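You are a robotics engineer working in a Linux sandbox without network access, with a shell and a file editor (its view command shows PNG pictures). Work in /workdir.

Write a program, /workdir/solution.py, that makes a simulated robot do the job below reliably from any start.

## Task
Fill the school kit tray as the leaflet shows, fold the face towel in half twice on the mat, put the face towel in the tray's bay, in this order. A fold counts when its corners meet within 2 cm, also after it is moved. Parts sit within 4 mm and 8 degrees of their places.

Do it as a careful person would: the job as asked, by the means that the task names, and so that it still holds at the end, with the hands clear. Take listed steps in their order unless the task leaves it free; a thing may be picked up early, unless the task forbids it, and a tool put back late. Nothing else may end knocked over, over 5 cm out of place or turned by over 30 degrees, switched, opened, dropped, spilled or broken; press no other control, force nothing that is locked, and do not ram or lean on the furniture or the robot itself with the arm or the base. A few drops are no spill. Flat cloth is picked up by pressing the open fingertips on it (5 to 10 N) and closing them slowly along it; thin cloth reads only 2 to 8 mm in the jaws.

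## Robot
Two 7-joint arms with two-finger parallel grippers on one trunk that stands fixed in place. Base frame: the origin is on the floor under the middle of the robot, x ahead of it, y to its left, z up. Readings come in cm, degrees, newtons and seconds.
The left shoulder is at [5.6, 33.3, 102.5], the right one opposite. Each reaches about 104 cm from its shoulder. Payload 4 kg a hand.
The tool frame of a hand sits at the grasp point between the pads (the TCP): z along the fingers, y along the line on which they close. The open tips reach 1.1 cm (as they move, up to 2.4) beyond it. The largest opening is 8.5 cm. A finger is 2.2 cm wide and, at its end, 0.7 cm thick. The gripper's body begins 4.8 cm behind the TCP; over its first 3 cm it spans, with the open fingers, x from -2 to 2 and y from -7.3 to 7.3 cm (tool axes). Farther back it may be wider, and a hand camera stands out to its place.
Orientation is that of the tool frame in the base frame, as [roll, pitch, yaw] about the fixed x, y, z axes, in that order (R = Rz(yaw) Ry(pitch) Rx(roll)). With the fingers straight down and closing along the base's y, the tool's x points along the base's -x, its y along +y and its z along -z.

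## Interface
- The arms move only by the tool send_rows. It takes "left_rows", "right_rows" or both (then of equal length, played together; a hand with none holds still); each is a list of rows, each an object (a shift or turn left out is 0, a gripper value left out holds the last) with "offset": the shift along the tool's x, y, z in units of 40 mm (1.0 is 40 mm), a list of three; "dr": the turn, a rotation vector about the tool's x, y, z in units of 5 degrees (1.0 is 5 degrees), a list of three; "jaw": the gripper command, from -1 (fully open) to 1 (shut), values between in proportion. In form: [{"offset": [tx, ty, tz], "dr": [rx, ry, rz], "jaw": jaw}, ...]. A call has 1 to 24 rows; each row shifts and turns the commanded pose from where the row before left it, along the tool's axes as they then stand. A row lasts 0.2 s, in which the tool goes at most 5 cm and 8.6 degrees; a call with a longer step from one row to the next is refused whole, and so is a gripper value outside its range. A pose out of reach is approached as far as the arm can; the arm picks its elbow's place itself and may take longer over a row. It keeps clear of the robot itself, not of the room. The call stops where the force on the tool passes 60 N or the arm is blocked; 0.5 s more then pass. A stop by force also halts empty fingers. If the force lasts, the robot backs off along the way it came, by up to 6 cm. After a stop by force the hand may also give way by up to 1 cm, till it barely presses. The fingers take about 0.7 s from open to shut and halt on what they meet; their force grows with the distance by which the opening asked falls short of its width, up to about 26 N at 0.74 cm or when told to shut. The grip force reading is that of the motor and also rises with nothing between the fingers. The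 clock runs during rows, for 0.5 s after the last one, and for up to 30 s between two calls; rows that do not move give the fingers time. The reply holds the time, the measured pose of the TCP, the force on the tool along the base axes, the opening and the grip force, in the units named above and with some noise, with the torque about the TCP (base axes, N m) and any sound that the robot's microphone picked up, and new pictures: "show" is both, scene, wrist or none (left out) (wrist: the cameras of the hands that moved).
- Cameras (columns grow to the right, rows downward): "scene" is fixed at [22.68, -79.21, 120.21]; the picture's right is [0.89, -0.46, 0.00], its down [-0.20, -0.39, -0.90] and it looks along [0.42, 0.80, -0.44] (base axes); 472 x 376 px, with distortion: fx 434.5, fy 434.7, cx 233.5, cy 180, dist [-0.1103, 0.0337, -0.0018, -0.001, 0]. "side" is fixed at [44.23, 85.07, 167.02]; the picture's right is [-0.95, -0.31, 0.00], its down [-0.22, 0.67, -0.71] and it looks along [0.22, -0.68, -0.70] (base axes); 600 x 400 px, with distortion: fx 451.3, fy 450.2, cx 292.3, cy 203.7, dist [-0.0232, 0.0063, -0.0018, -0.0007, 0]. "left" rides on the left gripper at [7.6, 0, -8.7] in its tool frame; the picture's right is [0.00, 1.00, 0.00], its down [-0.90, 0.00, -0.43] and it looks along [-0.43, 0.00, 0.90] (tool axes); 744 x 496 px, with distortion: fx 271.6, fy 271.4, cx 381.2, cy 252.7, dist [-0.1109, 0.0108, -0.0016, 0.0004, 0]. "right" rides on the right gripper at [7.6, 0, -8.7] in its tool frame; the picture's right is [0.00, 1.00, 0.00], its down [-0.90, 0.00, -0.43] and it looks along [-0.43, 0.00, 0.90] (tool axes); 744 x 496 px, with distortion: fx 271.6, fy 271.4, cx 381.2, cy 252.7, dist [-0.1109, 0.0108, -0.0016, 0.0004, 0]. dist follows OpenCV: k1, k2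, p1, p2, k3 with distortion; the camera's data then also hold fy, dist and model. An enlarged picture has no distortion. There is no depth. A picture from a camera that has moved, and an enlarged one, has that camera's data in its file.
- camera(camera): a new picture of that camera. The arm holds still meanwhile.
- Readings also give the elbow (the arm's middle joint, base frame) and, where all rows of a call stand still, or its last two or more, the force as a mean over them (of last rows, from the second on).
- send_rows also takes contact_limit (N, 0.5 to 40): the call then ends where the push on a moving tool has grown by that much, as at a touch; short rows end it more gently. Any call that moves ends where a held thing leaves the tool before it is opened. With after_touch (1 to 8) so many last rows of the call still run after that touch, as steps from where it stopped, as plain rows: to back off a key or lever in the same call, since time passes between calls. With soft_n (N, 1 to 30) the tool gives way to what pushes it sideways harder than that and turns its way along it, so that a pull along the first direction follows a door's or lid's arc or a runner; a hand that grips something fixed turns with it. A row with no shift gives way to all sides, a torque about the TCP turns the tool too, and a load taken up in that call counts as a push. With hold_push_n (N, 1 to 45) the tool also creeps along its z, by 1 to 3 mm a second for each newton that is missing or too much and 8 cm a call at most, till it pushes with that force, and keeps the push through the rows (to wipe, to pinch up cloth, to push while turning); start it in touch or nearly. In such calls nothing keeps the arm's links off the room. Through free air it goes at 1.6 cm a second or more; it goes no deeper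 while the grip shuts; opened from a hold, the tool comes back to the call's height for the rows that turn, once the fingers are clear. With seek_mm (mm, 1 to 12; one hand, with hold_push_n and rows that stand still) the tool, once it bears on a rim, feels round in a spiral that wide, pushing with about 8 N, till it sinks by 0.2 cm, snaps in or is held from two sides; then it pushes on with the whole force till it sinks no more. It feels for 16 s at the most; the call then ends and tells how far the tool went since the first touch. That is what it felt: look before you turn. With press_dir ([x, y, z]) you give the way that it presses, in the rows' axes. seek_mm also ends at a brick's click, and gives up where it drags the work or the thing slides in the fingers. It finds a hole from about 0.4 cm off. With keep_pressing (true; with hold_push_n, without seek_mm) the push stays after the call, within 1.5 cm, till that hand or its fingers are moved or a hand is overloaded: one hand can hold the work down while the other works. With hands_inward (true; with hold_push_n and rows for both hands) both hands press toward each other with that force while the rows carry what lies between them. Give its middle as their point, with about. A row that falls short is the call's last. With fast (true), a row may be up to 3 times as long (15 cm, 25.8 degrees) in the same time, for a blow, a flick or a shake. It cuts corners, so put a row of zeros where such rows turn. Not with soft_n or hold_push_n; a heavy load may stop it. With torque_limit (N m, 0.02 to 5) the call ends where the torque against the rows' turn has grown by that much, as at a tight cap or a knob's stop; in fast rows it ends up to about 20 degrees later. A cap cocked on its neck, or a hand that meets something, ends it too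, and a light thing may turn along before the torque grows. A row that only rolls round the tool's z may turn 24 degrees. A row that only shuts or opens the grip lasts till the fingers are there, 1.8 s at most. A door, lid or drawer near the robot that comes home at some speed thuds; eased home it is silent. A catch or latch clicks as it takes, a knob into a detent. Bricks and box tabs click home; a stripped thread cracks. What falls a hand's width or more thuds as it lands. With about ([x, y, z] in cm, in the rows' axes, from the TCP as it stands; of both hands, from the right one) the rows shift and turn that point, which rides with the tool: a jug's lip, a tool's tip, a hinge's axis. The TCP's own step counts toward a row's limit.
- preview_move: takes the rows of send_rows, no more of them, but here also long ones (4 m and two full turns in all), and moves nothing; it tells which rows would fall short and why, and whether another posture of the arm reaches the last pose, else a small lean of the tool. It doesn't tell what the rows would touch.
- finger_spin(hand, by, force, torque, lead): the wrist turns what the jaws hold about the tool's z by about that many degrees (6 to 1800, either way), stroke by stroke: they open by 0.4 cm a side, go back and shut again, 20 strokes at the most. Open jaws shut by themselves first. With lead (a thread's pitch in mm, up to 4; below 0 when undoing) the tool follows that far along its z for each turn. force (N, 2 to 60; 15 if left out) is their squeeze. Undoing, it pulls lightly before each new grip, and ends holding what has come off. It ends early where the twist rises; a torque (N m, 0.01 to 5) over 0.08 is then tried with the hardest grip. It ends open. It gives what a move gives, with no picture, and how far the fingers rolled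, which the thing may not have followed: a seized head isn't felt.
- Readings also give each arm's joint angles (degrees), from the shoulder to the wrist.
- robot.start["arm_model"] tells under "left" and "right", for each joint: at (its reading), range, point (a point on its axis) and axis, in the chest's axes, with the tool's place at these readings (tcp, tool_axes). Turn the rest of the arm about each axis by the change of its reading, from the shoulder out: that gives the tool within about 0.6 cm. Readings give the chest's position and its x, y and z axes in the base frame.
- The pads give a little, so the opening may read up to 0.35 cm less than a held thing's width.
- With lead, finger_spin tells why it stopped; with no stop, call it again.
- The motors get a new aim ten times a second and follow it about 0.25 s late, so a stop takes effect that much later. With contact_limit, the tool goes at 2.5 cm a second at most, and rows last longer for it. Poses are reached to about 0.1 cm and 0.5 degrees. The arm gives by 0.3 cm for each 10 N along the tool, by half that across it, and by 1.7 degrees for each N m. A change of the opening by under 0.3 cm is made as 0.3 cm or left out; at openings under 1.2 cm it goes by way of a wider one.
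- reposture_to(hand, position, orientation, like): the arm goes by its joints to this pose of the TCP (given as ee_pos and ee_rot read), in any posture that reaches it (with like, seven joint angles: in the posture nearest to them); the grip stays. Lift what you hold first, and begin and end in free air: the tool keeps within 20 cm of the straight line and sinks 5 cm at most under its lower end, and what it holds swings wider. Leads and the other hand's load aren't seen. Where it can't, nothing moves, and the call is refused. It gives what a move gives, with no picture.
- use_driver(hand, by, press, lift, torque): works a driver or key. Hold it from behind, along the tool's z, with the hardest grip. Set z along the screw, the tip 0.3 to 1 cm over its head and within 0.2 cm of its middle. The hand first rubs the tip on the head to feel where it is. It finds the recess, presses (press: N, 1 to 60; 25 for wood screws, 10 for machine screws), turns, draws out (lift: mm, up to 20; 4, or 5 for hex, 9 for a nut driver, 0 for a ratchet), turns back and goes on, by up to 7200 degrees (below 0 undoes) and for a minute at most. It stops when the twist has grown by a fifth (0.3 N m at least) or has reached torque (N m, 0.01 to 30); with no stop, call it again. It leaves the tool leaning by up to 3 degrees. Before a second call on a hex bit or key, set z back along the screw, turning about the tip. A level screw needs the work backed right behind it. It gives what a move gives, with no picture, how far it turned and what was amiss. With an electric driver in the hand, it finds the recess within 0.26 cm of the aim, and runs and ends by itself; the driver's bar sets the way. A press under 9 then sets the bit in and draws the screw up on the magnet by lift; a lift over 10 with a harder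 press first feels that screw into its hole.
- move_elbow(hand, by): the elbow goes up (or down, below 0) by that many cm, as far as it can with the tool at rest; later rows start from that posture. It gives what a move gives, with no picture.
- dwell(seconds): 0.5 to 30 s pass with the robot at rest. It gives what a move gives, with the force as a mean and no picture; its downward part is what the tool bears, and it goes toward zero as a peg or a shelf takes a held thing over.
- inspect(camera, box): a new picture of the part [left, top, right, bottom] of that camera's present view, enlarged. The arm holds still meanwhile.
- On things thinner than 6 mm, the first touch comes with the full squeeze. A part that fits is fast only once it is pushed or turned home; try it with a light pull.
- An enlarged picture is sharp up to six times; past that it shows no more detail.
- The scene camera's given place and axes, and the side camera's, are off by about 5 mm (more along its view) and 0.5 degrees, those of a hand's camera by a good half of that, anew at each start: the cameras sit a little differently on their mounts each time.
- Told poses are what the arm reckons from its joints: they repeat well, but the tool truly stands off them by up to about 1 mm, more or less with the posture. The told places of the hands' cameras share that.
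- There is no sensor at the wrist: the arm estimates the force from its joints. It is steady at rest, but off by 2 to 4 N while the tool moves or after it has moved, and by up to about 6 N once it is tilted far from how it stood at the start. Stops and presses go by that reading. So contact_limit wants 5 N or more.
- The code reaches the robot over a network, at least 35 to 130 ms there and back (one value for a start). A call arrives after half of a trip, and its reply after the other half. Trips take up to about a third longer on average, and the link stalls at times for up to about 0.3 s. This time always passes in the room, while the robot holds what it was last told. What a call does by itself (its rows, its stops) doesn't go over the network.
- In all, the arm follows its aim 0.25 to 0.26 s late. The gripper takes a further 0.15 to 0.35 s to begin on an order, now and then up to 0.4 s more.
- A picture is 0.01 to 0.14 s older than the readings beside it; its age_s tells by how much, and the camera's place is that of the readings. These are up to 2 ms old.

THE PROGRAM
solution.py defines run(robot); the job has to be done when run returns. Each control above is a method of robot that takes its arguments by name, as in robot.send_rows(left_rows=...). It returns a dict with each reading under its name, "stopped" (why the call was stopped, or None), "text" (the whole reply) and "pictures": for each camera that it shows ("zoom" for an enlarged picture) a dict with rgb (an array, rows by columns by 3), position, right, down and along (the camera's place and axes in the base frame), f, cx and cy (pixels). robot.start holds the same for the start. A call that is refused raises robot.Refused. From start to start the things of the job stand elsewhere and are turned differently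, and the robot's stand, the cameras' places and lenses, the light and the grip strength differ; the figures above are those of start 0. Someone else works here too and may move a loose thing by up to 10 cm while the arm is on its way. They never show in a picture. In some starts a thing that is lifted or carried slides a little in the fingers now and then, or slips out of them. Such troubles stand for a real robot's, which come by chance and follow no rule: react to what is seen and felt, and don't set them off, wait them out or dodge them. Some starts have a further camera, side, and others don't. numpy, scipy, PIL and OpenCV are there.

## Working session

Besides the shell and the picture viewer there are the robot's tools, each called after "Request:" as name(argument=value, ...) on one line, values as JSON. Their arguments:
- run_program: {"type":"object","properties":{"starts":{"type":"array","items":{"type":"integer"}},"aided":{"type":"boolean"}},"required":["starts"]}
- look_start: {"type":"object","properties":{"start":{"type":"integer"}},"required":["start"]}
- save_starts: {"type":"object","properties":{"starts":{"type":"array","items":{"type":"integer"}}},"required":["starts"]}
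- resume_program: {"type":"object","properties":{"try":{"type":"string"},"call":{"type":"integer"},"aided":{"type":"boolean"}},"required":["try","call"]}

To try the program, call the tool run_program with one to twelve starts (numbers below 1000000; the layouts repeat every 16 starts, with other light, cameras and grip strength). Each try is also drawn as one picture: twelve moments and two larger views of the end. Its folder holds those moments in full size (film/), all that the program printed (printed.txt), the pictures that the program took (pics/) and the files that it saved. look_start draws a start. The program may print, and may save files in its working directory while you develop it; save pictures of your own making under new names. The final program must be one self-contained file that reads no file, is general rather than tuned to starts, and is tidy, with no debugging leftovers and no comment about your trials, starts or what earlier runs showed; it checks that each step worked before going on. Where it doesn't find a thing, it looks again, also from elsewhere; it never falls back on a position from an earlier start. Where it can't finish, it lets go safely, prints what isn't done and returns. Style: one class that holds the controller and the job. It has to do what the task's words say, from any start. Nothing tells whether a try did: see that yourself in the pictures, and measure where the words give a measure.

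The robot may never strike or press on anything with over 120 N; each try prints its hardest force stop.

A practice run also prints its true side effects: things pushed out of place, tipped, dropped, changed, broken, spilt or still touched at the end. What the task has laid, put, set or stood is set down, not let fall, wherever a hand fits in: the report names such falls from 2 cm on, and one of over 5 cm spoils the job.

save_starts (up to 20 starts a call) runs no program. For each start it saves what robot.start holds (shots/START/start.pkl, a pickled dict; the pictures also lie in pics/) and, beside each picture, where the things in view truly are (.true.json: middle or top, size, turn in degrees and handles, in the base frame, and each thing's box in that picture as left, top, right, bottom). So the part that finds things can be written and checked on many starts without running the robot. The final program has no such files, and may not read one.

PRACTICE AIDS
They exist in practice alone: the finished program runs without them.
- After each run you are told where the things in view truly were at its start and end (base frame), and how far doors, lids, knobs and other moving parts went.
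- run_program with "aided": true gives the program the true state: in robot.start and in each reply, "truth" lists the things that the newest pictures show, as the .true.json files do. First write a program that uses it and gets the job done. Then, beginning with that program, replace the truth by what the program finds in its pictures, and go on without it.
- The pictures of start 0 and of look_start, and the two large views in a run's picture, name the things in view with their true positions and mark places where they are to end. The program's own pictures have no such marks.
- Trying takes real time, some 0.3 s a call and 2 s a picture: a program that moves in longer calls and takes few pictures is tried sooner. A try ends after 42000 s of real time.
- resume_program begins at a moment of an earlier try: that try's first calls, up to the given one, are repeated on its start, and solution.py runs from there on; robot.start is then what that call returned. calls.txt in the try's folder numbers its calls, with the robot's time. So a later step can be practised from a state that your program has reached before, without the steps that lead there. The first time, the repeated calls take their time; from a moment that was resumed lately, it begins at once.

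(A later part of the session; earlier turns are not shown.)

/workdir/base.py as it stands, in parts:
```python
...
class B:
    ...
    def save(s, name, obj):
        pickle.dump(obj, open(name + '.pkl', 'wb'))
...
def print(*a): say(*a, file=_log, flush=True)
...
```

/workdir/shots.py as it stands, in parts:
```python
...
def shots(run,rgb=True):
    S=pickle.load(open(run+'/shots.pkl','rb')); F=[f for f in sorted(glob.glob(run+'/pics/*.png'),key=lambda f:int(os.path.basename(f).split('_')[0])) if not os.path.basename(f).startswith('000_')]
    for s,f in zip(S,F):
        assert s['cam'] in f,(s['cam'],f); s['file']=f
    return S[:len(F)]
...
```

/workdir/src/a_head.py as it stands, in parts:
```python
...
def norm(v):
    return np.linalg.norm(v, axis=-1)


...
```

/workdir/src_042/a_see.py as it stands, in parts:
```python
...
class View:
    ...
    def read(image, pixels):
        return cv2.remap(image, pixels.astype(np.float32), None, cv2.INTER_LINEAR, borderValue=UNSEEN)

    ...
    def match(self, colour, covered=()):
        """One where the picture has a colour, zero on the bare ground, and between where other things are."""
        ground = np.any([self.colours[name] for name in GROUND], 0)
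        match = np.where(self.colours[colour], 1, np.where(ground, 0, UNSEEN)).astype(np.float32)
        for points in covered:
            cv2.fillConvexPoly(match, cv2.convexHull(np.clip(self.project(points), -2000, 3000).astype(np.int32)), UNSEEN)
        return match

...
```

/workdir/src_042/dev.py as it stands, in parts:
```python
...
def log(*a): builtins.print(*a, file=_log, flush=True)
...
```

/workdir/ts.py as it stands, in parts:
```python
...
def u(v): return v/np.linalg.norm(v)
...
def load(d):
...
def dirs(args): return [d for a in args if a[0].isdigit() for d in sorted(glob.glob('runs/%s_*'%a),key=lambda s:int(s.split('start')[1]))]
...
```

```bash
cd /workdir; cat > ts6.py <<'EOF'
from ts import *
# first fold, per hand: flap length etc.
rows=[]
num=lambda s:np.array(s.split(),float)
for d in dirs(sys.argv[1:]):
    try: L=open(d+'/log.txt').read().split('\n')
    except FileNotFoundError: continue
    T=[(m[1],np.array(ast.literal_eval(m[2])),i) for i,l in enumerate(L) for m in [re.match(r'TOWEL (\S+) (\[\[.*\]\])',l)] if m]
    g=lambda tag:[t for t in T if t[0]==tag]
    if not(g('down2') and g('seen1.0') and g('pinched1')): continue
    _,Cd,i=g('down2')[0]; C1=g('seen1.0')[0][1]; _,Cp,ip=[t for t in g('pinched1') if t[2]<i][-1]; C0=[t for t in g('seen0.5') if t[2]<i][-1][1]
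    R=[(j,m) for j,l in enumerate(L) for m in [re.match(r'\d+ t\d+ send (\d+) (\w) \[(.*?)\] F \[(.*?)\] w (\S+) (\S+)',l)] if m]
    dn={m[2]:m for j,m in R if j<i}; pn={m[2]:m for j,m in R if j<ip}
    cs={m[1][0].upper():num(m[2]) for l in L[ip:i] for m in [re.match(r'   CORNER (\w+) 1 \S+ vs expected \[(.*?)\]',l)] if m}
    ce={m[1][0].upper():np.array(eval(m[2])) for l in L[ip:i] for m in [re.match(r'   CORNER (\w+) 1 \S+ vs expected .*? vs truth \(\d, array\((.*?)\)\)',l)] if m}
    if len(cs)<2 or len(ce)<2: continue
    st=int(d.split('start')[1]); out=[]
    for h in 'LR':
        p=num(dn[h][3]); q=num(pn[h][3]); t=np.linalg.norm(C0[:,:2]-q[:2],axis=1).argmin()
        b=min([k for k in range(4) if k!=t],key=lambda k:np.linalg.norm(C1[k]-C1[t]))
        e=u((C0[b]-C0[t])[:2]); o='R' if h=='L' else 'L'
        lat=u((num(dn[h][3])-num(dn[o][3]))[:2]); e=u(e-lat*(e@lat))
        flap=(C1[t]-p)[:2]@e; bot=(C1[b]-p)[:2]@e
        rows.append([int(d[5:8]),st,h=='L',flap,bot,cs[h][0],cs[o][0],float(pn[h][5]),float(pn[h][6]),(Cp[b]-C0[b])[:2]@e,(q-C0[t])[:2]@e,(q-Cp[t])[:2]@e,ce[h][0],(Cd[t]-p)[:2]@e,(C1[b]-Cd[b])[:2]@e,st%16 in(2,6,7,9),q[2]-73])
A=np.array(rows,float); np.save('/tmp/f1.npy',A)
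np.set_printoptions(linewidth=200,formatter={'float':lambda x:'%6.2f'%x})
print('run start left flap bot far farO width force farmove inset insetP cerr tipflap botmove diag z')
for r in A: print(r)
EOF
python ts6.py 036 037 038 039 040 041 042 | cut -c1-140 | head -150
```

```text
run start left flap bot far farO width force farmove inset insetP cerr tipflap botmove diag z
[ 36.00  21.00   1.00   3.61   3.85  -0.08  -1.17   0.47  36.70  -1.34   2.19   0.18   0.21  -0.13   0.23   0.00   2.75]
[ 36.00  21.00   0.00   3.18   3.41  -1.17  -0.08   0.44  36.40  -2.74   1.76   0.08  -0.21  -0.17  -1.28   0.00   2.77]
[ 36.00  34.00   1.00   3.03   3.14   0.21  -0.03   0.41  22.20  -1.58   1.79   0.16   0.13  -0.10   0.00   1.00   2.72]
[ 36.00  34.00   0.00   3.37   3.35  -0.03   0.21   0.49  22.30  -1.64   1.88   0.14   0.16  -0.16  -0.21   1.00   2.99]
[ 36.00  35.00   1.00   3.61   2.89   0.01   0.25   0.48  29.00  -1.53   2.04   0.11   0.22  -0.08  -0.10   0.00   2.75]
[ 36.00  35.00   0.00   3.36   3.60   0.25   0.01   0.36  29.30  -1.71   1.89  -0.03  -0.15  -0.06   0.00   0.00   2.78]
[ 36.00  36.00   1.00   3.47   4.03  -0.57  -1.33   0.49  27.30  -1.60   1.94   0.19   0.18  -0.05  -0.10   0.00   2.68]
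[ 36.00  36.00   0.00   4.83   5.29  -1.33  -0.57   0.43  27.20  -2.92   1.62   0.03  -0.10  -0.12   0.10   0.00   2.80]
[ 36.00  39.00   1.00   3.04   3.26   0.22  -0.22   0.40  26.10  -1.70   1.73   0.23   0.08  -0.14   0.00   1.00   2.82]
[ 36.00  39.00   0.00   3.51   3.42  -0.22   0.22   0.40  38.70  -2.46   2.01   0.06   0.18  -0.09  -0.28   1.00   2.86]
[ 36.00  41.00   1.00   2.90   3.54  -0.03  -0.25   0.40  32.70  -1.52   1.79   0.11   0.13  -0.09   0.01   1.00   2.81]
[ 36.00  41.00   0.00   3.70   3.77  -0.25  -0.03   0.40  32.60  -2.59   1.87   0.05   0.01  -0.10  -0.13   1.00   2.81]
[ 36.00  42.00   1.00   3.73   3.36  -0.16  -0.38   0.44  36.90  -1.50   2.01   0.10   0.18  -0.02   0.00   0.00   2.69]
[ 36.00  42.00   0.00   3.70   3.94  -0.38  -0.16   0.40  36.70  -1.69   1.68  -0.00  -0.23  -0.12   0.10   0.00   2.77]
[ 36.00  45.00   1.00   3.68   3.49  -0.46  -0.88   0.43  29.90  -1.59   2.05   0.13   0.27  -0.13  -0.10   0.00   2.75]
[ 36.00  45.00   0.00   4.71   4.86  -0.88  -0.46   0.43  29.90  -1.99   1.73  -0.04  -0.14   0.08   0.00   0.00   2.80]
[ 36.00  46.00   1.00   3.42   3.31  -0.23  -0.14   0.44  41.80  -1.60   2.00   0.10   0.25  -0.07   0.00   0.00   2.75]
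[ 36.00  46.00   0.00   3.60   3.97  -0.14  -0.23   0.40  12.50  -1.60   1.95  -0.06  -0.17   0.10   0.10   0.00   2.73]
[ 36.00  51.00   1.00   3.57   3.58  -0.05  -0.48   0.49  28.60  -1.48   2.09   0.07   0.07  -0.01   0.00   0.00   2.74]
[ 36.00  51.00   0.00   3.63   3.95  -0.48  -0.05   0.53  29.10  -1.88   1.72   0.07  -0.14  -0.12   0.10   0.00   2.81]
[ 36.00  52.00   1.00   3.50   3.42  -0.36  -0.11   0.49  23.00  -1.53   1.87   0.07   0.20   0.01   0.00   0.00   2.66]
[ 36.00  52.00   0.00   3.91   3.94  -0.11  -0.36   0.41  36.80  -1.75   1.63  -0.01  -0.31  -0.04   0.10   0.00   2.81]
[ 36.00  61.00   1.00   3.50   4.00  -0.65  -1.26   0.44  28.90  -1.57   1.99   0.17   0.20  -0.11  -0.00   0.00   2.72]
[ 36.00  61.00   0.00   4.43   4.98  -1.26  -0.65   0.41  28.40  -2.87   1.69   0.21  -0.10  -0.30   0.00   0.00   2.77]
[ 37.00  21.00   1.00   3.43   3.24   0.00  -0.35   0.47  37.00  -1.49   2.07   0.17   0.28  -0.09   0.00   0.00   2.73]
[ 37.00  21.00   0.00   3.90   4.06  -0.35   0.00   0.39  36.50  -1.79   1.74   0.05  -0.23  -0.11   0.00   0.00   2.79]
[ 37.00  34.00   1.00   3.04   3.13   0.42  -0.17   0.41  22.90  -1.41   1.77   0.22   0.05  -0.15   0.07   1.00   2.71]
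[ 37.00  34.00   0.00   3.23   3.27  -0.17   0.42   0.49  14.90  -2.38   1.86   0.14   0.09  -0.25  -0.27   1.00   2.96]
[ 37.00  35.00   1.00   3.51   2.84  -0.02   0.28   0.48  21.60  -1.63   1.98   0.15   0.14  -0.16   0.00   0.00   2.74]
[ 37.00  35.00   0.00   3.11   3.82   0.28  -0.02   0.36  28.80  -1.61   1.81  -0.11  -0.10   0.03   0.00   0.00   2.77]
[ 37.00  36.00   1.00   3.71   3.55  -0.52  -0.44   0.61  13.10  -1.52   1.99   0.19   0.25  -0.08   0.00   0.00   2.68]
[ 37.00  36.00   0.00   3.99   4.01  -0.44  -0.52   0.43  27.90  -1.73   1.67   0.03  -0.27  -0.04   0.20   0.00   2.78]
[ 37.00  39.00   1.00   2.92   3.38   0.17  -0.18   0.40  24.60  -1.62   1.68   0.18   0.01  -0.10   0.00   1.00   2.79]
[ 37.00  39.00   0.00   3.39   3.48  -0.18   0.17   0.40  38.40  -1.68   1.95   0.12   0.12  -0.11  -0.26   1.00   2.90]
[ 37.00  41.00   1.00   2.85   3.75  -0.18  -0.58   0.40  32.70  -1.74   1.63   0.16   0.03  -0.07   0.01   1.00   2.86]
[ 37.00  41.00   0.00   3.59   4.00  -0.58  -0.18   0.40  32.60  -2.58   1.80   0.05   0.02  -0.09  -0.27   1.00   2.77]
[ 37.00  42.00   1.00   4.06   3.45  -0.03  -1.33   0.44  36.00  -1.58   2.03   0.10   0.09  -0.02  -0.48   0.00   2.70]
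[ 37.00  42.00   0.00   4.41   4.66  -1.33  -0.03   0.40  37.00  -2.06   1.71  -0.07  -0.03  -0.00  -0.08   0.00   2.77]
[ 37.00  45.00   1.00   3.59   3.79  -0.77  -1.03   0.51  20.50  -1.68   1.99   0.17   0.32  -0.11   0.00   0.00   2.75]
[ 37.00  45.00   0.00   4.90   5.12  -1.03  -0.77   0.51  18.50  -2.88   1.63   0.05  -0.18  -0.02   0.00   0.00   2.80]
[ 37.00  46.00   1.00   3.46   3.46  -0.19  -0.88   0.44  41.80  -1.59   2.05   0.15   0.17  -0.14   0.00   0.00   2.75]
[ 37.00  46.00   0.00   4.31   4.22  -0.88  -0.19   0.40  41.30  -2.69   2.02   0.02  -0.01  -0.09   0.10   0.00   2.74]
[ 37.00  51.00   1.00   3.70   2.86   0.21   0.19   0.63  13.50  -1.47   2.13   0.09   0.07  -0.06  -0.10   0.00   2.79]
[ 37.00  51.00   0.00   3.26   3.73   0.19   0.21   0.35  28.90  -1.96   1.63  -0.02  -0.23  -0.04  -0.10   0.00   2.77]
[ 37.00  52.00   1.00   3.72   2.65  -0.09   0.80   0.43  36.50  -1.46   1.93   0.04   0.22   0.02   0.10   0.00   2.63]
[ 37.00  52.00   0.00   2.35   3.11   0.80  -0.09   0.27  36.80  -1.88   1.64  -0.02  -0.29  -0.00   0.31   0.00   2.76]
[ 37.00  61.00   1.00   3.76   3.66  -0.60  -1.14   0.44  28.70  -1.58   1.97   0.05   0.24  -0.05   0.00   0.00   2.70]
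[ 37.00  61.00   0.00   4.50   5.03  -1.14  -0.60   0.48  29.10  -2.28   1.77  -0.10  -0.17  -0.04   0.00   0.00   2.82]
[ 38.00 200.00   1.00   3.71   3.58  -0.49  -0.42   0.60  10.50  -1.48   1.87   0.15   0.12   0.01   0.00   0.00   2.70]
[ 38.00 200.00   0.00   3.72   4.08  -0.42  -0.49   0.36  23.60  -1.80   1.73  -0.02  -0.26   0.04   0.10   0.00   2.78]
[ 38.00 201.00   1.00   3.26   3.40  -0.32  -0.49   0.40  21.70  -1.74   1.73   0.11   0.08  -0.08   0.00   1.00   2.78]
[ 38.00 201.00   0.00   3.59   4.10  -0.49  -0.32   0.43  22.10  -2.23   1.76   0.06   0.03  -0.11  -0.08   1.00   3.01]
[ 38.00 202.00   1.00   3.79   3.60  -0.28  -0.58   0.43  40.40  -1.49   2.04   0.12   0.29  -0.06   0.00   0.00   2.74]
[ 38.00 202.00   0.00   3.94   4.03  -0.58  -0.28   0.41  13.90  -1.58   1.80  -0.15  -0.29   0.10   0.49   0.00   2.76]
[ 38.00 203.00   1.00   3.67   3.56  -0.46  -0.80   0.43  29.50  -1.22   2.06   0.17   0.23  -0.12  -0.10   0.00   2.75]
[ 38.00 203.00   0.00   5.66   4.82  -0.80  -0.46   0.79  15.00  -2.12   1.70   0.48  -0.16  -0.44   0.00   0.00   2.81]
[ 38.00 204.00   1.00   3.66   3.53  -0.85  -0.24   0.49  21.40  -1.51   1.93   0.13   0.36  -0.13   0.09   0.00   2.74]
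[ 38.00 204.00   0.00   3.58   3.59  -0.24  -0.85   0.43  21.50  -1.81   1.84   0.23  -0.15  -0.12  -1.01   0.00   2.84]
[ 38.00 205.00   1.00   3.95   3.66  -0.57  -1.07   0.49  19.90  -1.58   2.08   0.15   0.40  -0.07  -0.20   0.00   2.73]
[ 38.00 205.00   0.00   4.41   4.88  -1.07  -0.57   0.66   9.00  -2.38   1.66   0.38  -0.20  -0.20   0.00   0.00   2.81]
[ 38.00 206.00   1.00   3.76   3.67  -0.15  -1.08   0.60  12.90  -1.48   2.11   0.21   0.11  -0.05   0.00   0.00   2.75]
[ 38.00 206.00   0.00   3.78   3.81  -1.08  -0.15   0.56  19.30  -2.78   1.80   0.11  -0.07  -0.13   0.10   0.00   2.79]
[ 38.00 207.00   1.00   4.03   3.80  -0.75  -0.63   0.47  31.50  -0.92   1.92   0.02   0.40  -0.07   0.10   0.00   2.71]
[ 38.00 207.00   0.00   3.80   4.05  -0.63  -0.75   0.40  42.90  -1.92   1.69   0.18  -0.28  -0.20   0.10   0.00   2.80]
[ 38.00 208.00   1.00   3.72   3.41  -0.23  -0.70   0.48  23.80  -1.72   2.02   0.15   0.27  -0.08  -0.00   0.00   2.71]
[ 38.00 208.00   0.00   4.41   4.54  -0.70  -0.23   0.48  23.50  -1.92   1.59  -0.05  -0.28   0.04  -0.10   0.00   2.83]
[ 38.00 209.00   1.00   3.44   3.64   0.03  -1.28   0.40  39.20  -1.38   1.96   0.05   0.20  -0.06   0.00   0.00   2.76]
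[ 38.00 209.00   0.00   4.46   4.59  -1.28   0.03   0.40  38.80  -2.88   1.68   0.09   0.01  -0.15   0.00   0.00   2.85]
[ 38.00 214.00   1.00   2.83   3.04  -0.10   0.03   0.40  25.50  -1.56   1.72   0.23   0.14  -0.14  -0.07   1.00   2.74]
[ 38.00 214.00   0.00   3.51   3.68   0.03  -0.10   0.44  25.70  -2.70   1.86   0.07  -0.00  -0.10  -0.14   1.00   2.88]
[ 40.00 216.00   1.00   3.70   3.56  -0.54  -0.49   0.43  39.00  -1.65   1.93   0.11   0.33  -0.11   0.00   0.00   2.72]
[ 40.00 216.00   0.00   3.82   3.68  -0.49  -0.54   0.40  39.10  -1.66   1.70   0.03  -0.36  -0.14   0.10   0.00   2.82]
[ 40.00 218.00   1.00   3.83   4.06  -0.53  -0.89   0.49  30.60  -1.48   2.14   0.13   0.22  -0.14   0.24   0.00   2.71]
[ 40.00 218.00   0.00   4.47   4.52  -0.89  -0.53   0.45  31.00  -1.87   1.72   0.05  -0.08  -0.20  -0.17   0.00   2.81]
[ 40.00 219.00   1.00   3.89   4.27  -0.83  -1.08   0.48  31.00  -1.31   2.06   0.16   0.20  -0.20   0.19   0.00   2.73]
[ 40.00 219.00   0.00   3.65   3.91  -1.08  -0.83   0.59  14.70  -1.31   1.83   0.12  -0.14  -0.14  -1.11   0.00   2.71]
[ 40.00 220.00   1.00   3.65   3.44  -0.45  -0.59   0.40  44.70  -1.52   2.07   0.08   0.35  -0.15  -0.00   0.00   2.74]
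[ 40.00 220.00   0.00   4.42   4.68  -0.59  -0.45   0.40  44.40  -2.92   1.71   0.09  -0.27  -0.07  -0.10   0.00   2.86]
[ 40.00 222.00   1.00   3.66   3.86  -0.37  -1.24   0.43  27.60  -1.39   2.09   0.08   0.08  -0.04   0.10   0.00   2.70]
[ 40.00 222.00   0.00   4.82   5.04  -1.24  -0.37   0.65  18.80  -2.29   1.89  -0.09  -0.19   0.00   0.00   0.00   2.79]
[ 40.00 224.00   1.00   3.39   3.36  -0.03  -0.78   0.47  19.30  -1.71   1.98   0.27   0.21  -0.21   0.00   0.00   2.86]
[ 40.00 224.00   0.00   3.89   3.91  -0.78  -0.03   0.43  30.80  -1.61   1.51  -0.00  -0.39  -0.02   0.20   0.00   2.75]
[ 40.00 225.00   1.00   3.60   3.20  -0.24  -0.39   0.44  34.40  -1.61   1.90   0.12   0.24  -0.10  -0.10   0.00   2.71]
[ 40.00 225.00   0.00   4.83   5.20  -0.39  -0.24   0.37  35.00  -2.11   1.61  -0.00  -0.36   0.04  -0.00   0.00   2.73]
[ 40.00 226.00   1.00   3.20   3.00   0.30   0.10   0.40  21.60  -1.41   1.89   0.27   0.10  -0.20  -0.07   1.00   2.66]
[ 40.00 226.00   0.00   3.27   3.21   0.10   0.30   0.44  22.20  -2.46   1.98   0.18   0.22  -0.21  -0.21   1.00   2.93]
[ 40.00 227.00   1.00   3.59   3.43  -0.35  -0.56   0.52  25.70  -1.50   2.15   0.24   0.38  -0.20   0.00   0.00   2.78]
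[ 40.00 227.00   0.00   3.84   3.64  -0.56  -0.35   0.44  25.60  -1.79   1.78   0.09  -0.01  -0.19   0.10   0.00   2.85]
[ 40.00 228.00   1.00   3.47   3.29  -0.32  -0.35   0.60  11.60  -1.42   2.06   0.26   0.27  -0.13  -0.10   0.00   2.74]
[ 40.00 228.00   0.00   3.85   3.85  -0.35  -0.32   0.44  27.40  -1.63   1.60   0.06  -0.26  -0.08   0.31   0.00   2.78]
[ 40.00 229.00   1.00   3.62   3.05  -0.21  -0.35   0.44  40.60  -1.60   2.10   0.20   0.42  -0.19   0.00   0.00   2.82]
[ 40.00 229.00   0.00   3.11   3.46  -0.35  -0.21   0.44  25.30  -1.70   1.77   0.07  -0.16  -0.10   0.10   0.00   2.86]
[ 40.00 231.00   1.00   3.21   3.37   0.11  -0.47   0.41  35.80  -1.57   1.82   0.18   0.19  -0.09   0.08   1.00   2.74]
[ 40.00 231.00   0.00   3.52   3.80  -0.47   0.11   0.41  36.30  -2.49   1.81   0.00   0.08  -0.09  -0.26   1.00   2.85]
[ 42.00 242.00   1.00   3.49   2.07   0.57   0.05   0.34  43.00  -1.55   1.78   0.22   0.22  -0.19  -0.13   1.00   2.78]
[ 42.00 242.00   0.00   3.38   3.28   0.05   0.57   0.42  30.70  -2.52   1.72   0.01  -0.01  -0.04  -0.21   1.00   2.82]
[ 42.00 243.00   1.00   3.25   2.93   0.04  -0.24   0.43  38.50  -1.50   2.09   0.25   0.34  -0.22  -0.10   0.00   2.82]
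[ 42.00 243.00   0.00   3.63   3.74  -0.24   0.04   0.40  38.20  -1.79   1.73   0.14  -0.00  -0.12   0.10   0.00   2.84]
[ 42.00 246.00   1.00   3.29   2.94   0.15  -0.00   0.37  40.90  -1.63   1.68   0.19   0.25  -0.17  -0.00   1.00   2.84]
[ 42.00 246.00   0.00   3.60   3.60  -0.00   0.15   0.40  40.40  -2.69   1.66  -0.04  -0.09   0.07  -0.28   1.00   2.82]
[ 42.00 248.00   1.00   3.66   3.43  -0.46  -0.37   0.61   9.70  -1.47   2.00   0.27   0.33  -0.15   0.00   0.00   2.73]
[ 42.00 248.00   0.00   3.86   3.72  -0.37  -0.46   0.46  21.40  -1.80   1.56   0.09  -0.14  -0.12   0.12   0.00   2.82]
[ 42.00 249.00   1.00   3.31   2.89   0.00   0.43   0.43  19.70  -1.71   1.61   0.21   0.24  -0.11   0.16   1.00   2.80]
[ 42.00 249.00   0.00   2.85   2.48   0.43   0.00   0.52  13.40  -1.93   1.85   0.07   0.16  -0.08  -0.90   1.00   2.92]
[ 42.00 255.00   1.00   3.96   3.86  -0.71  -1.29   0.44  35.70  -0.90   2.11   0.11   0.42  -0.04  -0.10   0.00   2.74]
[ 42.00 255.00   0.00   3.66   3.96  -1.29  -0.71   0.52  24.00  -2.40   1.69   0.18  -0.06  -0.13  -0.90   0.00   2.75]
[ 42.00 258.00   1.00   3.06   3.21   0.40  -0.59   0.41  34.00  -1.70   1.58   0.17   0.15  -0.07   0.00   1.00   2.87]
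[ 42.00 258.00   0.00   3.47   3.61  -0.59   0.40   0.44  33.50  -2.45   1.68   0.04   0.02  -0.15  -0.21   1.00   2.80]
[ 42.00 262.00   1.00   3.05   3.76  -0.53  -0.62   0.40  29.80  -1.71   1.57   0.08   0.14  -0.06  -0.00   1.00   2.62]
[ 42.00 262.00   0.00   3.81   4.13  -0.62  -0.53   0.40  30.20  -2.63   1.82   0.11   0.19  -0.08  -0.14   1.00   2.81]
[ 42.00 265.00   1.00   2.96   3.55  -0.46  -0.62   0.40  31.80  -1.53   1.85   0.23   0.41  -0.16   0.00   1.00   2.81]
[ 42.00 265.00   0.00   3.54   3.92  -0.62  -0.46   0.40  32.10  -2.46   1.63  -0.05   0.05   0.04  -0.35   1.00   2.79]
```

```bash
cd /workdir; cat > /tmp/r.py <<'EOF'
import numpy as np
np.set_printoptions(linewidth=200,formatter={'float':lambda x:'%6.2f'%x})
A=np.load('/tmp/f1.npy'); n='run start left flap bot far farO width force farmove inset insetP cerr tipflap botmove diag z'.split(); D={k:A[:,i] for i,k in enumerate(n)}
D['one']=D['far']*0+1
D['need']=D['flap']-D['botmove']+D['cerr']   # how far short of the seen far corner the fingers have to stop
print('now: error sd',(D['flap']-D['bot']).std(), 'mean',(D['flap']-D['bot']).mean())
for name,m in dict(sqL=(D['diag']==0)&(D['left']==1),sqR=(D['diag']==0)&(D['left']==0),dL=(D['diag']==1)&(D['left']==1),dR=(D['diag']==1)&(D['left']==0),sq=D['diag']==0,d=D['diag']==1,all=D['one']==1).items():
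    e=(D['flap']-D['bot'])[m]; print(name,m.sum(),'err now %.2f +- %.2f'%(e.mean(),e.std()),'need %.2f +- %.2f'%(D['need'][m].mean(),D['need'][m].std()))
    for cols in (['far'],['far','farO'],['far','width'],['far','farO','width'])+((['far','farO','left'],['far','farO','left','diag']) if len(name)<3 or name=='all' else ()):
        X=np.c_[tuple(D[c][m] for c in ['one']+cols)]; b=np.linalg.lstsq(X,D['need'][m],rcond=None)[0]; r=D['need'][m]-X@b
        print('    ',cols,b,'sd %.2f max %.2f'%(r.std(),abs(r).max()))
EOF
python /tmp/r.py
```

```text
now: error sd 0.37267354021109533 mean -0.045003944357105856
sqL 40 err now 0.16 +- 0.34 need 3.91 +- 0.24
     ['far'] [  3.80  -0.32] sd 0.23 max 0.82
     ['far', 'farO'] [  3.79  -0.29  -0.04] sd 0.23 max 0.78
     ['far', 'width'] [  3.89  -0.32  -0.18] sd 0.23 max 0.81
     ['far', 'farO', 'width'] [  3.84  -0.29  -0.04  -0.12] sd 0.23 max 0.78
sqR 40 err now -0.19 +- 0.27 need 3.86 +- 0.70
     ['far'] [  3.20  -1.07] sd 0.45 max 1.44
     ['far', 'farO'] [  3.10  -0.97  -0.49] sd 0.43 max 1.40
     ['far', 'width'] [  2.43  -0.87   2.00] sd 0.42 max 0.96
     ['far', 'farO', 'width'] [  2.44  -0.82  -0.38   1.76] sd 0.41 max 0.97
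dL 16 err now -0.12 +- 0.53 need 3.23 +- 0.24
     ['far'] [  3.22   0.18] sd 0.23 max 0.52
     ['far', 'farO'] [  3.27   0.09   0.20] sd 0.23 max 0.51
     ['far', 'width'] [  6.15   0.05  -7.32] sd 0.19 max 0.39
     ['far', 'farO', 'width'] [  6.30  -0.06   0.23  -7.55] sd 0.18 max 0.29
     ['far', 'farO', 'left'] [  1.64   0.09   0.20   1.64] sd 0.23 max 0.51
     ['far', 'farO', 'left', 'diag'] [  1.09   0.09   0.20   1.09   1.09] sd 0.23 max 0.51
dR 16 err now -0.11 +- 0.22 need 3.80 +- 0.15
     ['far'] [  3.76  -0.17] sd 0.14 max 0.28
     ['far', 'farO'] [  3.81  -0.02  -0.30] sd 0.11 max 0.23
     ['far', 'width'] [  4.13  -0.11  -0.83] sd 0.13 max 0.27
     ['far', 'farO', 'width'] [  4.13   0.03  -0.30  -0.72] sd 0.11 max 0.20
     ['far', 'farO', 'left'] [  3.81  -0.02  -0.30   0.00] sd 0.11 max 0.23
     ['far', 'farO', 'left', 'diag'] [  1.90  -0.02  -0.30   0.00   1.90] sd 0.11 max 0.23
sq 80 err now -0.02 +- 0.35 need 3.88 +- 0.52
     ['far'] [  3.51  -0.78] sd 0.40 max 1.36
     ['far', 'farO'] [  3.44  -0.75  -0.20] sd 0.40 max 1.38
     ['far', 'width'] [  2.65  -0.67   1.98] sd 0.37 max 1.09
     ['far', 'farO', 'width'] [  2.61  -0.64  -0.17   1.91] sd 0.37 max 0.93
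     ['far', 'farO', 'left'] [  3.30  -0.88  -0.06   0.28] sd 0.38 max 1.47
     ['far', 'farO', 'left', 'diag'] [  3.30  -0.88  -0.06   0.28   0.00] sd 0.38 max 1.47
d 32 err now -0.12 +- 0.41 need 3.52 +- 0.35
     ['far'] [  3.49  -0.35] sd 0.32 max 0.68
     ['far', 'farO'] [  3.51  -0.44   0.42] sd 0.29 max 0.59
     ['far', 'width'] [  2.68  -0.35   1.95] sd 0.32 max 0.71
     ['far', 'farO', 'width'] [  3.24  -0.43   0.39   0.67] sd 0.29 max 0.61
     ['far', 'farO', 'left'] [  3.81   0.03  -0.05  -0.59] sd 0.20 max 0.61
     ['far', 'farO', 'left', 'diag'] [  1.90   0.03  -0.05  -0.59   1.90] sd 0.20 max 0.61
all 112 err now -0.05 +- 0.37 need 3.78 +- 0.51
     ['far'] [  3.51  -0.73] sd 0.39 max 1.40
     ['far', 'farO'] [  3.49  -0.70  -0.10] sd 0.39 max 1.40
     ['far', 'width'] [  2.61  -0.61   2.11] sd 0.36 max 1.07
     ['far', 'farO', 'width'] [  2.60  -0.59  -0.07   2.08] sd 0.36 max 1.00
     ['far', 'farO', 'left'] [  3.46  -0.74  -0.06   0.06] sd 0.39 max 1.42
     ['far', 'farO', 'left', 'diag'] [  3.49  -0.72  -0.04   0.06  -0.07] sd 0.39 max 1.41
```

```bash
cd /workdir; sed -i "s/^D\['need'\].*/D['need']=D['flap']-D['bot']/" /tmp/r.py; python /tmp/r.py | grep -v "diag'"; grep -n "lead =\|end = end @ place(-4" src_042/f_towel.py runs/036_start21/solution.py runs/038_start200/solution.py runs/040_start216/solution.py 2>/dev/null; ls runs/040_start216
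```

```text
now: error sd 0.37267354021109533 mean -0.045003944357105856
sqL 40 err now 0.16 +- 0.34 need 0.16 +- 0.34
     ['far'] [  0.37   0.62] sd 0.29 max 0.76
     ['far', 'farO'] [  0.53   0.31   0.43] sd 0.21 max 0.66
     ['far', 'width'] [  0.15   0.62   0.44] sd 0.29 max 0.78
     ['far', 'farO', 'width'] [  0.67   0.30   0.44  -0.29] sd 0.21 max 0.66
sqR 40 err now -0.19 +- 0.27 need -0.19 +- 0.27
     ['far'] [ -0.25  -0.09] sd 0.27 max 1.01
     ['far', 'farO'] [ -0.26  -0.08  -0.06] sd 0.27 max 1.00
     ['far', 'width'] [ -0.80   0.05   1.43] sd 0.24 max 0.55
     ['far', 'farO', 'width'] [ -0.80   0.05   0.04   1.45] sd 0.24 max 0.55
dL 16 err now -0.12 +- 0.53 need -0.12 +- 0.53
     ['far'] [ -0.19   1.12] sd 0.41 max 0.97
     ['far', 'farO'] [  0.01   0.74   0.79] sd 0.35 max 0.95
     ['far', 'width'] [  4.44   0.91 -11.57] sd 0.35 max 0.96
     ['far', 'farO', 'width'] [  4.98   0.50   0.85 -12.39] sd 0.27 max 0.44
     ['far', 'farO', 'left'] [  0.01   0.74   0.79   0.01] sd 0.35 max 0.95
dR 16 err now -0.11 +- 0.22 need -0.11 +- 0.22
     ['far'] [  0.03   0.63] sd 0.11 max 0.23
     ['far', 'farO'] [ -0.01   0.53   0.21] sd 0.10 max 0.18
     ['far', 'width'] [ -0.07   0.61   0.23] sd 0.11 max 0.24
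     ['far', 'farO', 'width'] [ -0.07   0.52   0.21   0.15] sd 0.10 max 0.18
     ['far', 'farO', 'left'] [ -0.01   0.53   0.21   0.00] sd 0.10 max 0.18
sq 80 err now -0.02 +- 0.35 need -0.02 +- 0.35
     ['far'] [  0.08   0.20] sd 0.34 max 1.01
     ['far', 'farO'] [  0.14   0.18   0.15] sd 0.34 max 1.03
     ['far', 'width'] [ -0.75   0.31   1.90] sd 0.31 max 1.03
     ['far', 'farO', 'width'] [ -0.71   0.28   0.17   1.96] sd 0.30 max 0.83
     ['far', 'farO', 'left'] [ -0.10  -0.05   0.38   0.47] sd 0.27 max 1.06
d 32 err now -0.12 +- 0.41 need -0.12 +- 0.41
     ['far'] [ -0.06   0.71] sd 0.33 max 1.07
     ['far', 'farO'] [ -0.02   0.60   0.54] sd 0.28 max 1.08
     ['far', 'width'] [  0.22   0.71  -0.66] sd 0.33 max 1.02
     ['far', 'farO', 'width'] [  1.12   0.58   0.63  -2.74] sd 0.27 max 0.87
     ['far', 'farO', 'left'] [  0.00   0.64   0.50  -0.05] sd 0.28 max 1.08
all 112 err now -0.05 +- 0.37 need -0.05 +- 0.37
     ['far'] [  0.03   0.21] sd 0.36 max 1.27
     ['far', 'farO'] [  0.07   0.17   0.13] sd 0.36 max 1.25
     ['far', 'width'] [ -0.84   0.33   2.03] sd 0.33 max 1.38
     ['far', 'farO', 'width'] [ -0.83   0.28   0.16   2.10] sd 0.33 max 1.36
     ['far', 'farO', 'left'] [ -0.11  -0.02   0.32   0.35] sd 0.33 max 1.18
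src_042/f_towel.py:156:        lead = 1.05 * onward + .3  # the inner layer gains on the outer one in the second fold, so it starts behind
src_042/f_towel.py:157:        end = end @ place(-4.2 - 1.1 * gathered, lead, 0, -1.3 * onward)
runs/036_start21/solution.py:887:        lead = 0.
runs/038_start200/solution.py:902:        lead = 0.
runs/038_start200/solution.py:1509:        lead = 1.05 * onward + .3  # the inner layer gains on the outer one in the second fold, so it starts behind
runs/038_start200/solution.py:1510:        end = end @ place(-4.2 - 1.1 * gathered, lead, 0, -1.3 * onward)
runs/040_start216/solution.py:914:        lead = 0.
runs/040_start216/solution.py:1537:        lead = 1.05 * onward + .3  # the inner layer gains on the outer one in the second fold, so it starts behind
runs/040_start216/solution.py:1538:        end = end @ place(-4.2 - 1.1 * gathered, lead, 0, -1.3 * onward)
calls.txt
film
film.png
log.txt
pics
printed.txt
shots.pkl
solution.py
```

```bash
cd /workdir; python - <<'EOF'
s=open('ts6.py').read()
s=s.replace("    st=int(d.split('start')[1]); out=[]\n","    st=int(d.split('start')[1]); out=[]\n    import pickle; S=[x for x in pickle.load(open(d+'/shots.pkl','rb')) if x['tag']=='pinched1'][-1]\n")
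s=s.replace("q[2]-73])","q[2]-73,np.degrees(np.arcsin(S['poses']['left' if h=='L' else 'right'][1][:2,2]@lat)),np.degrees(np.arcsin(S['poses']['left' if h=='L' else 'right'][1][:2,2]@e)),(q-C0[t])[:2]@lat,(C0[t,2]-73),np.degrees(np.arctan2(e[1],e[0]))])")
open('ts6.py','w').write(s)
EOF
python ts6.py 038 040 041 042 | awk '{gsub(/[][]/,"");print $1+0,$2+0,$3+0,"flap",$4,"far",$6,$7,"w",$8,"fm",$10,"in",$11,"lean",$18,$19,"lat",$20,"z",$21,"dir",$22}' | sort -k3,3n -k15,15n | column -t | head -90
```

```text
bash: column: command not found
```

```bash
cd /workdir; python - <<'EOF'
import numpy as np
np.set_printoptions(linewidth=200,formatter={'float':lambda x:'%6.2f'%x})
A=np.load('/tmp/f1.npy')
print('start left flap far farO w farmove inset | lean leanE lat z dir')
for r in sorted(A.tolist(),key=lambda r:(r[15],r[2],round(r[17]),r[1]%16)): print('%3d L%-2d %s'%(r[1],r[1]%16,'RL'[int(r[2])]),np.array(r)[[3,5,6,7,9,10,17,18,19,20,21]])
EOF
```

```text
start left flap far farO w farmove inset | lean leanE lat z dir
208 L0  R [  4.41  -0.70  -0.23   0.48  -1.92   1.59 -10.21  -0.10  -1.64   0.40   2.79]
224 L0  R [  3.89  -0.78  -0.03   0.43  -1.61   1.51  -9.93   0.26  -1.36   0.40   1.99]
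209 L1  R [  4.46  -1.28   0.03   0.40  -2.88   1.68 -10.20  -0.39  -1.69   0.40  -1.03]
225 L1  R [  4.83  -0.39  -0.24   0.37  -2.11   1.61 -10.01   0.14  -1.48   0.40   0.95]
227 L3  R [  3.84  -0.56  -0.35   0.44  -1.79   1.78  -9.91   0.07  -1.55   0.40  -8.80]
243 L3  R [  3.63  -0.24   0.04   0.40  -1.79   1.73  -9.61   0.16  -1.54   0.40  -9.31]
228 L4  R [  3.85  -0.35  -0.32   0.44  -1.63   1.60 -10.30  -0.07  -1.50   0.40   6.39]
229 L5  R [  3.11  -0.35  -0.21   0.44  -1.70   1.77 -10.11   0.20  -1.62   0.40  -1.91]
200 L8  R [  3.72  -0.42  -0.49   0.36  -1.80   1.73  -9.91   0.18  -1.40   0.40  10.15]
216 L8  R [  3.82  -0.49  -0.54   0.40  -1.66   1.70 -10.11   0.23  -1.53   0.40  10.45]
248 L8  R [  3.86  -0.37  -0.46   0.46  -1.80   1.56  -9.71   0.20  -1.50   0.40  10.39]
202 L10 R [  3.94  -0.58  -0.28   0.41  -1.58   1.80 -10.33   0.65  -1.74   0.40  -6.36]
218 L10 R [  4.47  -0.89  -0.53   0.45  -1.87   1.72 -10.11   0.05  -1.62   0.40  -6.39]
203 L11 R [  5.66  -0.80  -0.46   0.79  -2.12   1.70 -10.20   0.05  -1.80   0.40   1.20]
219 L11 R [  3.65  -1.08  -0.83   0.59  -1.31   1.83 -10.23   0.74  -1.59   0.40   1.05]
204 L12 R [  3.58  -0.24  -0.85   0.43  -1.81   1.84  -9.90   0.43  -1.57   0.40   2.92]
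220 L12 R [  4.42  -0.59  -0.45   0.40  -2.92   1.71  -9.91   0.11  -1.63   0.40   1.24]
205 L13 R [  4.41  -1.07  -0.57   0.66  -2.38   1.66 -10.30  -0.12  -1.63   0.40  -2.13]
206 L14 R [  3.78  -1.08  -0.15   0.56  -2.78   1.80 -10.12   0.12  -1.61   0.40  -1.01]
222 L14 R [  4.82  -1.24  -0.37   0.65  -2.29   1.89 -10.11  -0.11  -1.61   0.40  -0.91]
207 L15 R [  3.80  -0.63  -0.75   0.40  -1.92   1.69  -9.91   0.50  -1.57   0.40   1.62]
255 L15 R [  3.66  -1.29  -0.71   0.52  -2.40   1.69 -10.32   0.22  -1.78   0.40   0.19]
208 L0  L [  3.72  -0.23  -0.70   0.48  -1.72   2.02 -10.37   0.79  -1.49   0.30   2.79]
224 L0  L [  3.39  -0.03  -0.78   0.47  -1.71   1.98  -9.87   0.77  -1.33   0.30   1.99]
209 L1  L [  3.44   0.03  -1.28   0.40  -1.38   1.96 -10.05   1.14  -1.31   0.30  -1.03]
225 L1  L [  3.60  -0.24  -0.39   0.44  -1.61   1.90  -9.98   0.72  -1.54   0.30   0.95]
227 L3  L [  3.59  -0.35  -0.56   0.52  -1.50   2.15  -9.88   0.84  -1.42   0.30  -8.80]
243 L3  L [  3.25   0.04  -0.24   0.43  -1.50   2.09 -10.18   0.84  -1.27   0.30  -9.31]
228 L4  L [  3.47  -0.32  -0.35   0.60  -1.42   2.06 -10.17   1.21  -1.45   0.30   6.39]
229 L5  L [  3.62  -0.21  -0.35   0.44  -1.60   2.10  -9.99   0.71  -1.48   0.30  -1.91]
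200 L8  L [  3.71  -0.49  -0.42   0.60  -1.48   1.87 -10.28   0.82  -1.50   0.30  10.15]
216 L8  L [  3.70  -0.54  -0.49   0.43  -1.65   1.93 -10.19   0.75  -1.49   0.30  10.45]
248 L8  L [  3.66  -0.46  -0.37   0.61  -1.47   2.00 -10.19   0.58  -1.35   0.30  10.39]
202 L10 L [  3.79  -0.28  -0.58   0.43  -1.49   2.04 -10.37   1.10  -1.59   0.30  -6.36]
218 L10 L [  3.83  -0.53  -0.89   0.49  -1.48   2.14 -10.17   1.08  -1.48   0.30  -6.39]
203 L11 L [  3.67  -0.46  -0.80   0.43  -1.22   2.06 -10.18   0.83  -1.51   0.30   1.20]
219 L11 L [  3.89  -0.83  -1.08   0.48  -1.31   2.06  -9.87   1.03  -1.53   0.30   1.05]
204 L12 L [  3.66  -0.85  -0.24   0.49  -1.51   1.93 -10.40   0.49  -1.46   0.30   2.92]
220 L12 L [  3.65  -0.45  -0.59   0.40  -1.52   2.07 -10.08   0.74  -1.59   0.30   1.24]
205 L13 L [  3.95  -0.57  -1.07   0.49  -1.58   2.08 -10.37   0.88  -1.53   0.30  -2.13]
206 L14 L [  3.76  -0.15  -1.08   0.60  -1.48   2.11  -9.97   0.74  -1.49   0.30  -1.01]
222 L14 L [  3.66  -0.37  -1.24   0.43  -1.39   2.09 -10.45   1.25  -1.50   0.30  -0.91]
207 L15 L [  4.03  -0.75  -0.63   0.47  -0.92   1.92 -10.09   1.00  -1.54   0.30   1.62]
255 L15 L [  3.96  -0.71  -1.29   0.44  -0.90   2.11 -10.26   1.07  -1.40   0.30   0.19]
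249 L9  R [  2.85   0.43   0.00   0.52  -1.93   1.85 -35.70  -0.39  -1.14   0.40 139.04]
214 L6  R [  3.51   0.03  -0.10   0.44  -2.70   1.86 -28.60  -0.34  -1.33   0.40 133.81]
262 L6  R [  3.81  -0.62  -0.53   0.40  -2.63   1.82 -28.89  -0.77  -1.25   0.40 134.11]
265 L9  R [  3.54  -0.62  -0.46   0.40  -2.46   1.63 -28.90  -0.42  -1.49   0.40 140.50]
246 L6  R [  3.60  -0.00   0.15   0.40  -2.69   1.66 -28.48  -0.90  -1.22   0.40 134.77]
201 L9  R [  3.59  -0.49  -0.32   0.43  -2.23   1.76 -28.09  -0.81  -1.28   0.40 140.20]
226 L2  R [  3.27   0.10   0.30   0.44  -2.46   1.98 -20.40  -0.20  -1.75   0.40 137.81]
242 L2  R [  3.38   0.05   0.57   0.42  -2.52   1.72 -20.49  -0.57  -1.82   0.40 138.88]
258 L2  R [  3.47  -0.59   0.40   0.44  -2.45   1.68 -20.20  -0.53  -1.74   0.40 139.39]
231 L7  R [  3.52  -0.47   0.11   0.41  -2.49   1.81 -20.28  -0.86  -1.68   0.40 143.99]
226 L2  L [  3.20   0.30   0.10   0.40  -1.41   1.89  20.09  -0.72  -0.98   0.30 137.81]
242 L2  L [  3.49   0.57   0.05   0.34  -1.55   1.78  20.18  -0.86  -0.69   0.30 138.88]
258 L2  L [  3.06   0.40  -0.59   0.41  -1.70   1.58  19.87  -0.98  -0.79   0.30 139.39]
231 L7  L [  3.21   0.11  -0.47   0.41  -1.57   1.82  19.98  -0.78  -0.89   0.30 143.99]
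214 L6  L [  2.83  -0.10   0.03   0.40  -1.56   1.72  28.50  -0.38  -1.15   0.30 133.81]
246 L6  L [  3.29   0.15  -0.00   0.37  -1.63   1.68  28.18  -1.04  -1.10   0.30 134.77]
262 L6  L [  3.05  -0.53  -0.62   0.40  -1.71   1.57  28.28  -0.97  -1.23   0.30 134.11]
201 L9  L [  3.26  -0.32  -0.49   0.40  -1.74   1.73  28.20  -0.36  -1.16   0.30 140.20]
265 L9  L [  2.96  -0.46  -0.62   0.40  -1.53   1.85  27.99  -0.86  -1.18   0.30 140.50]
249 L9  L [  3.31   0.00   0.43   0.43  -1.71   1.61  35.00  -0.38  -1.36   0.30 139.04]
```

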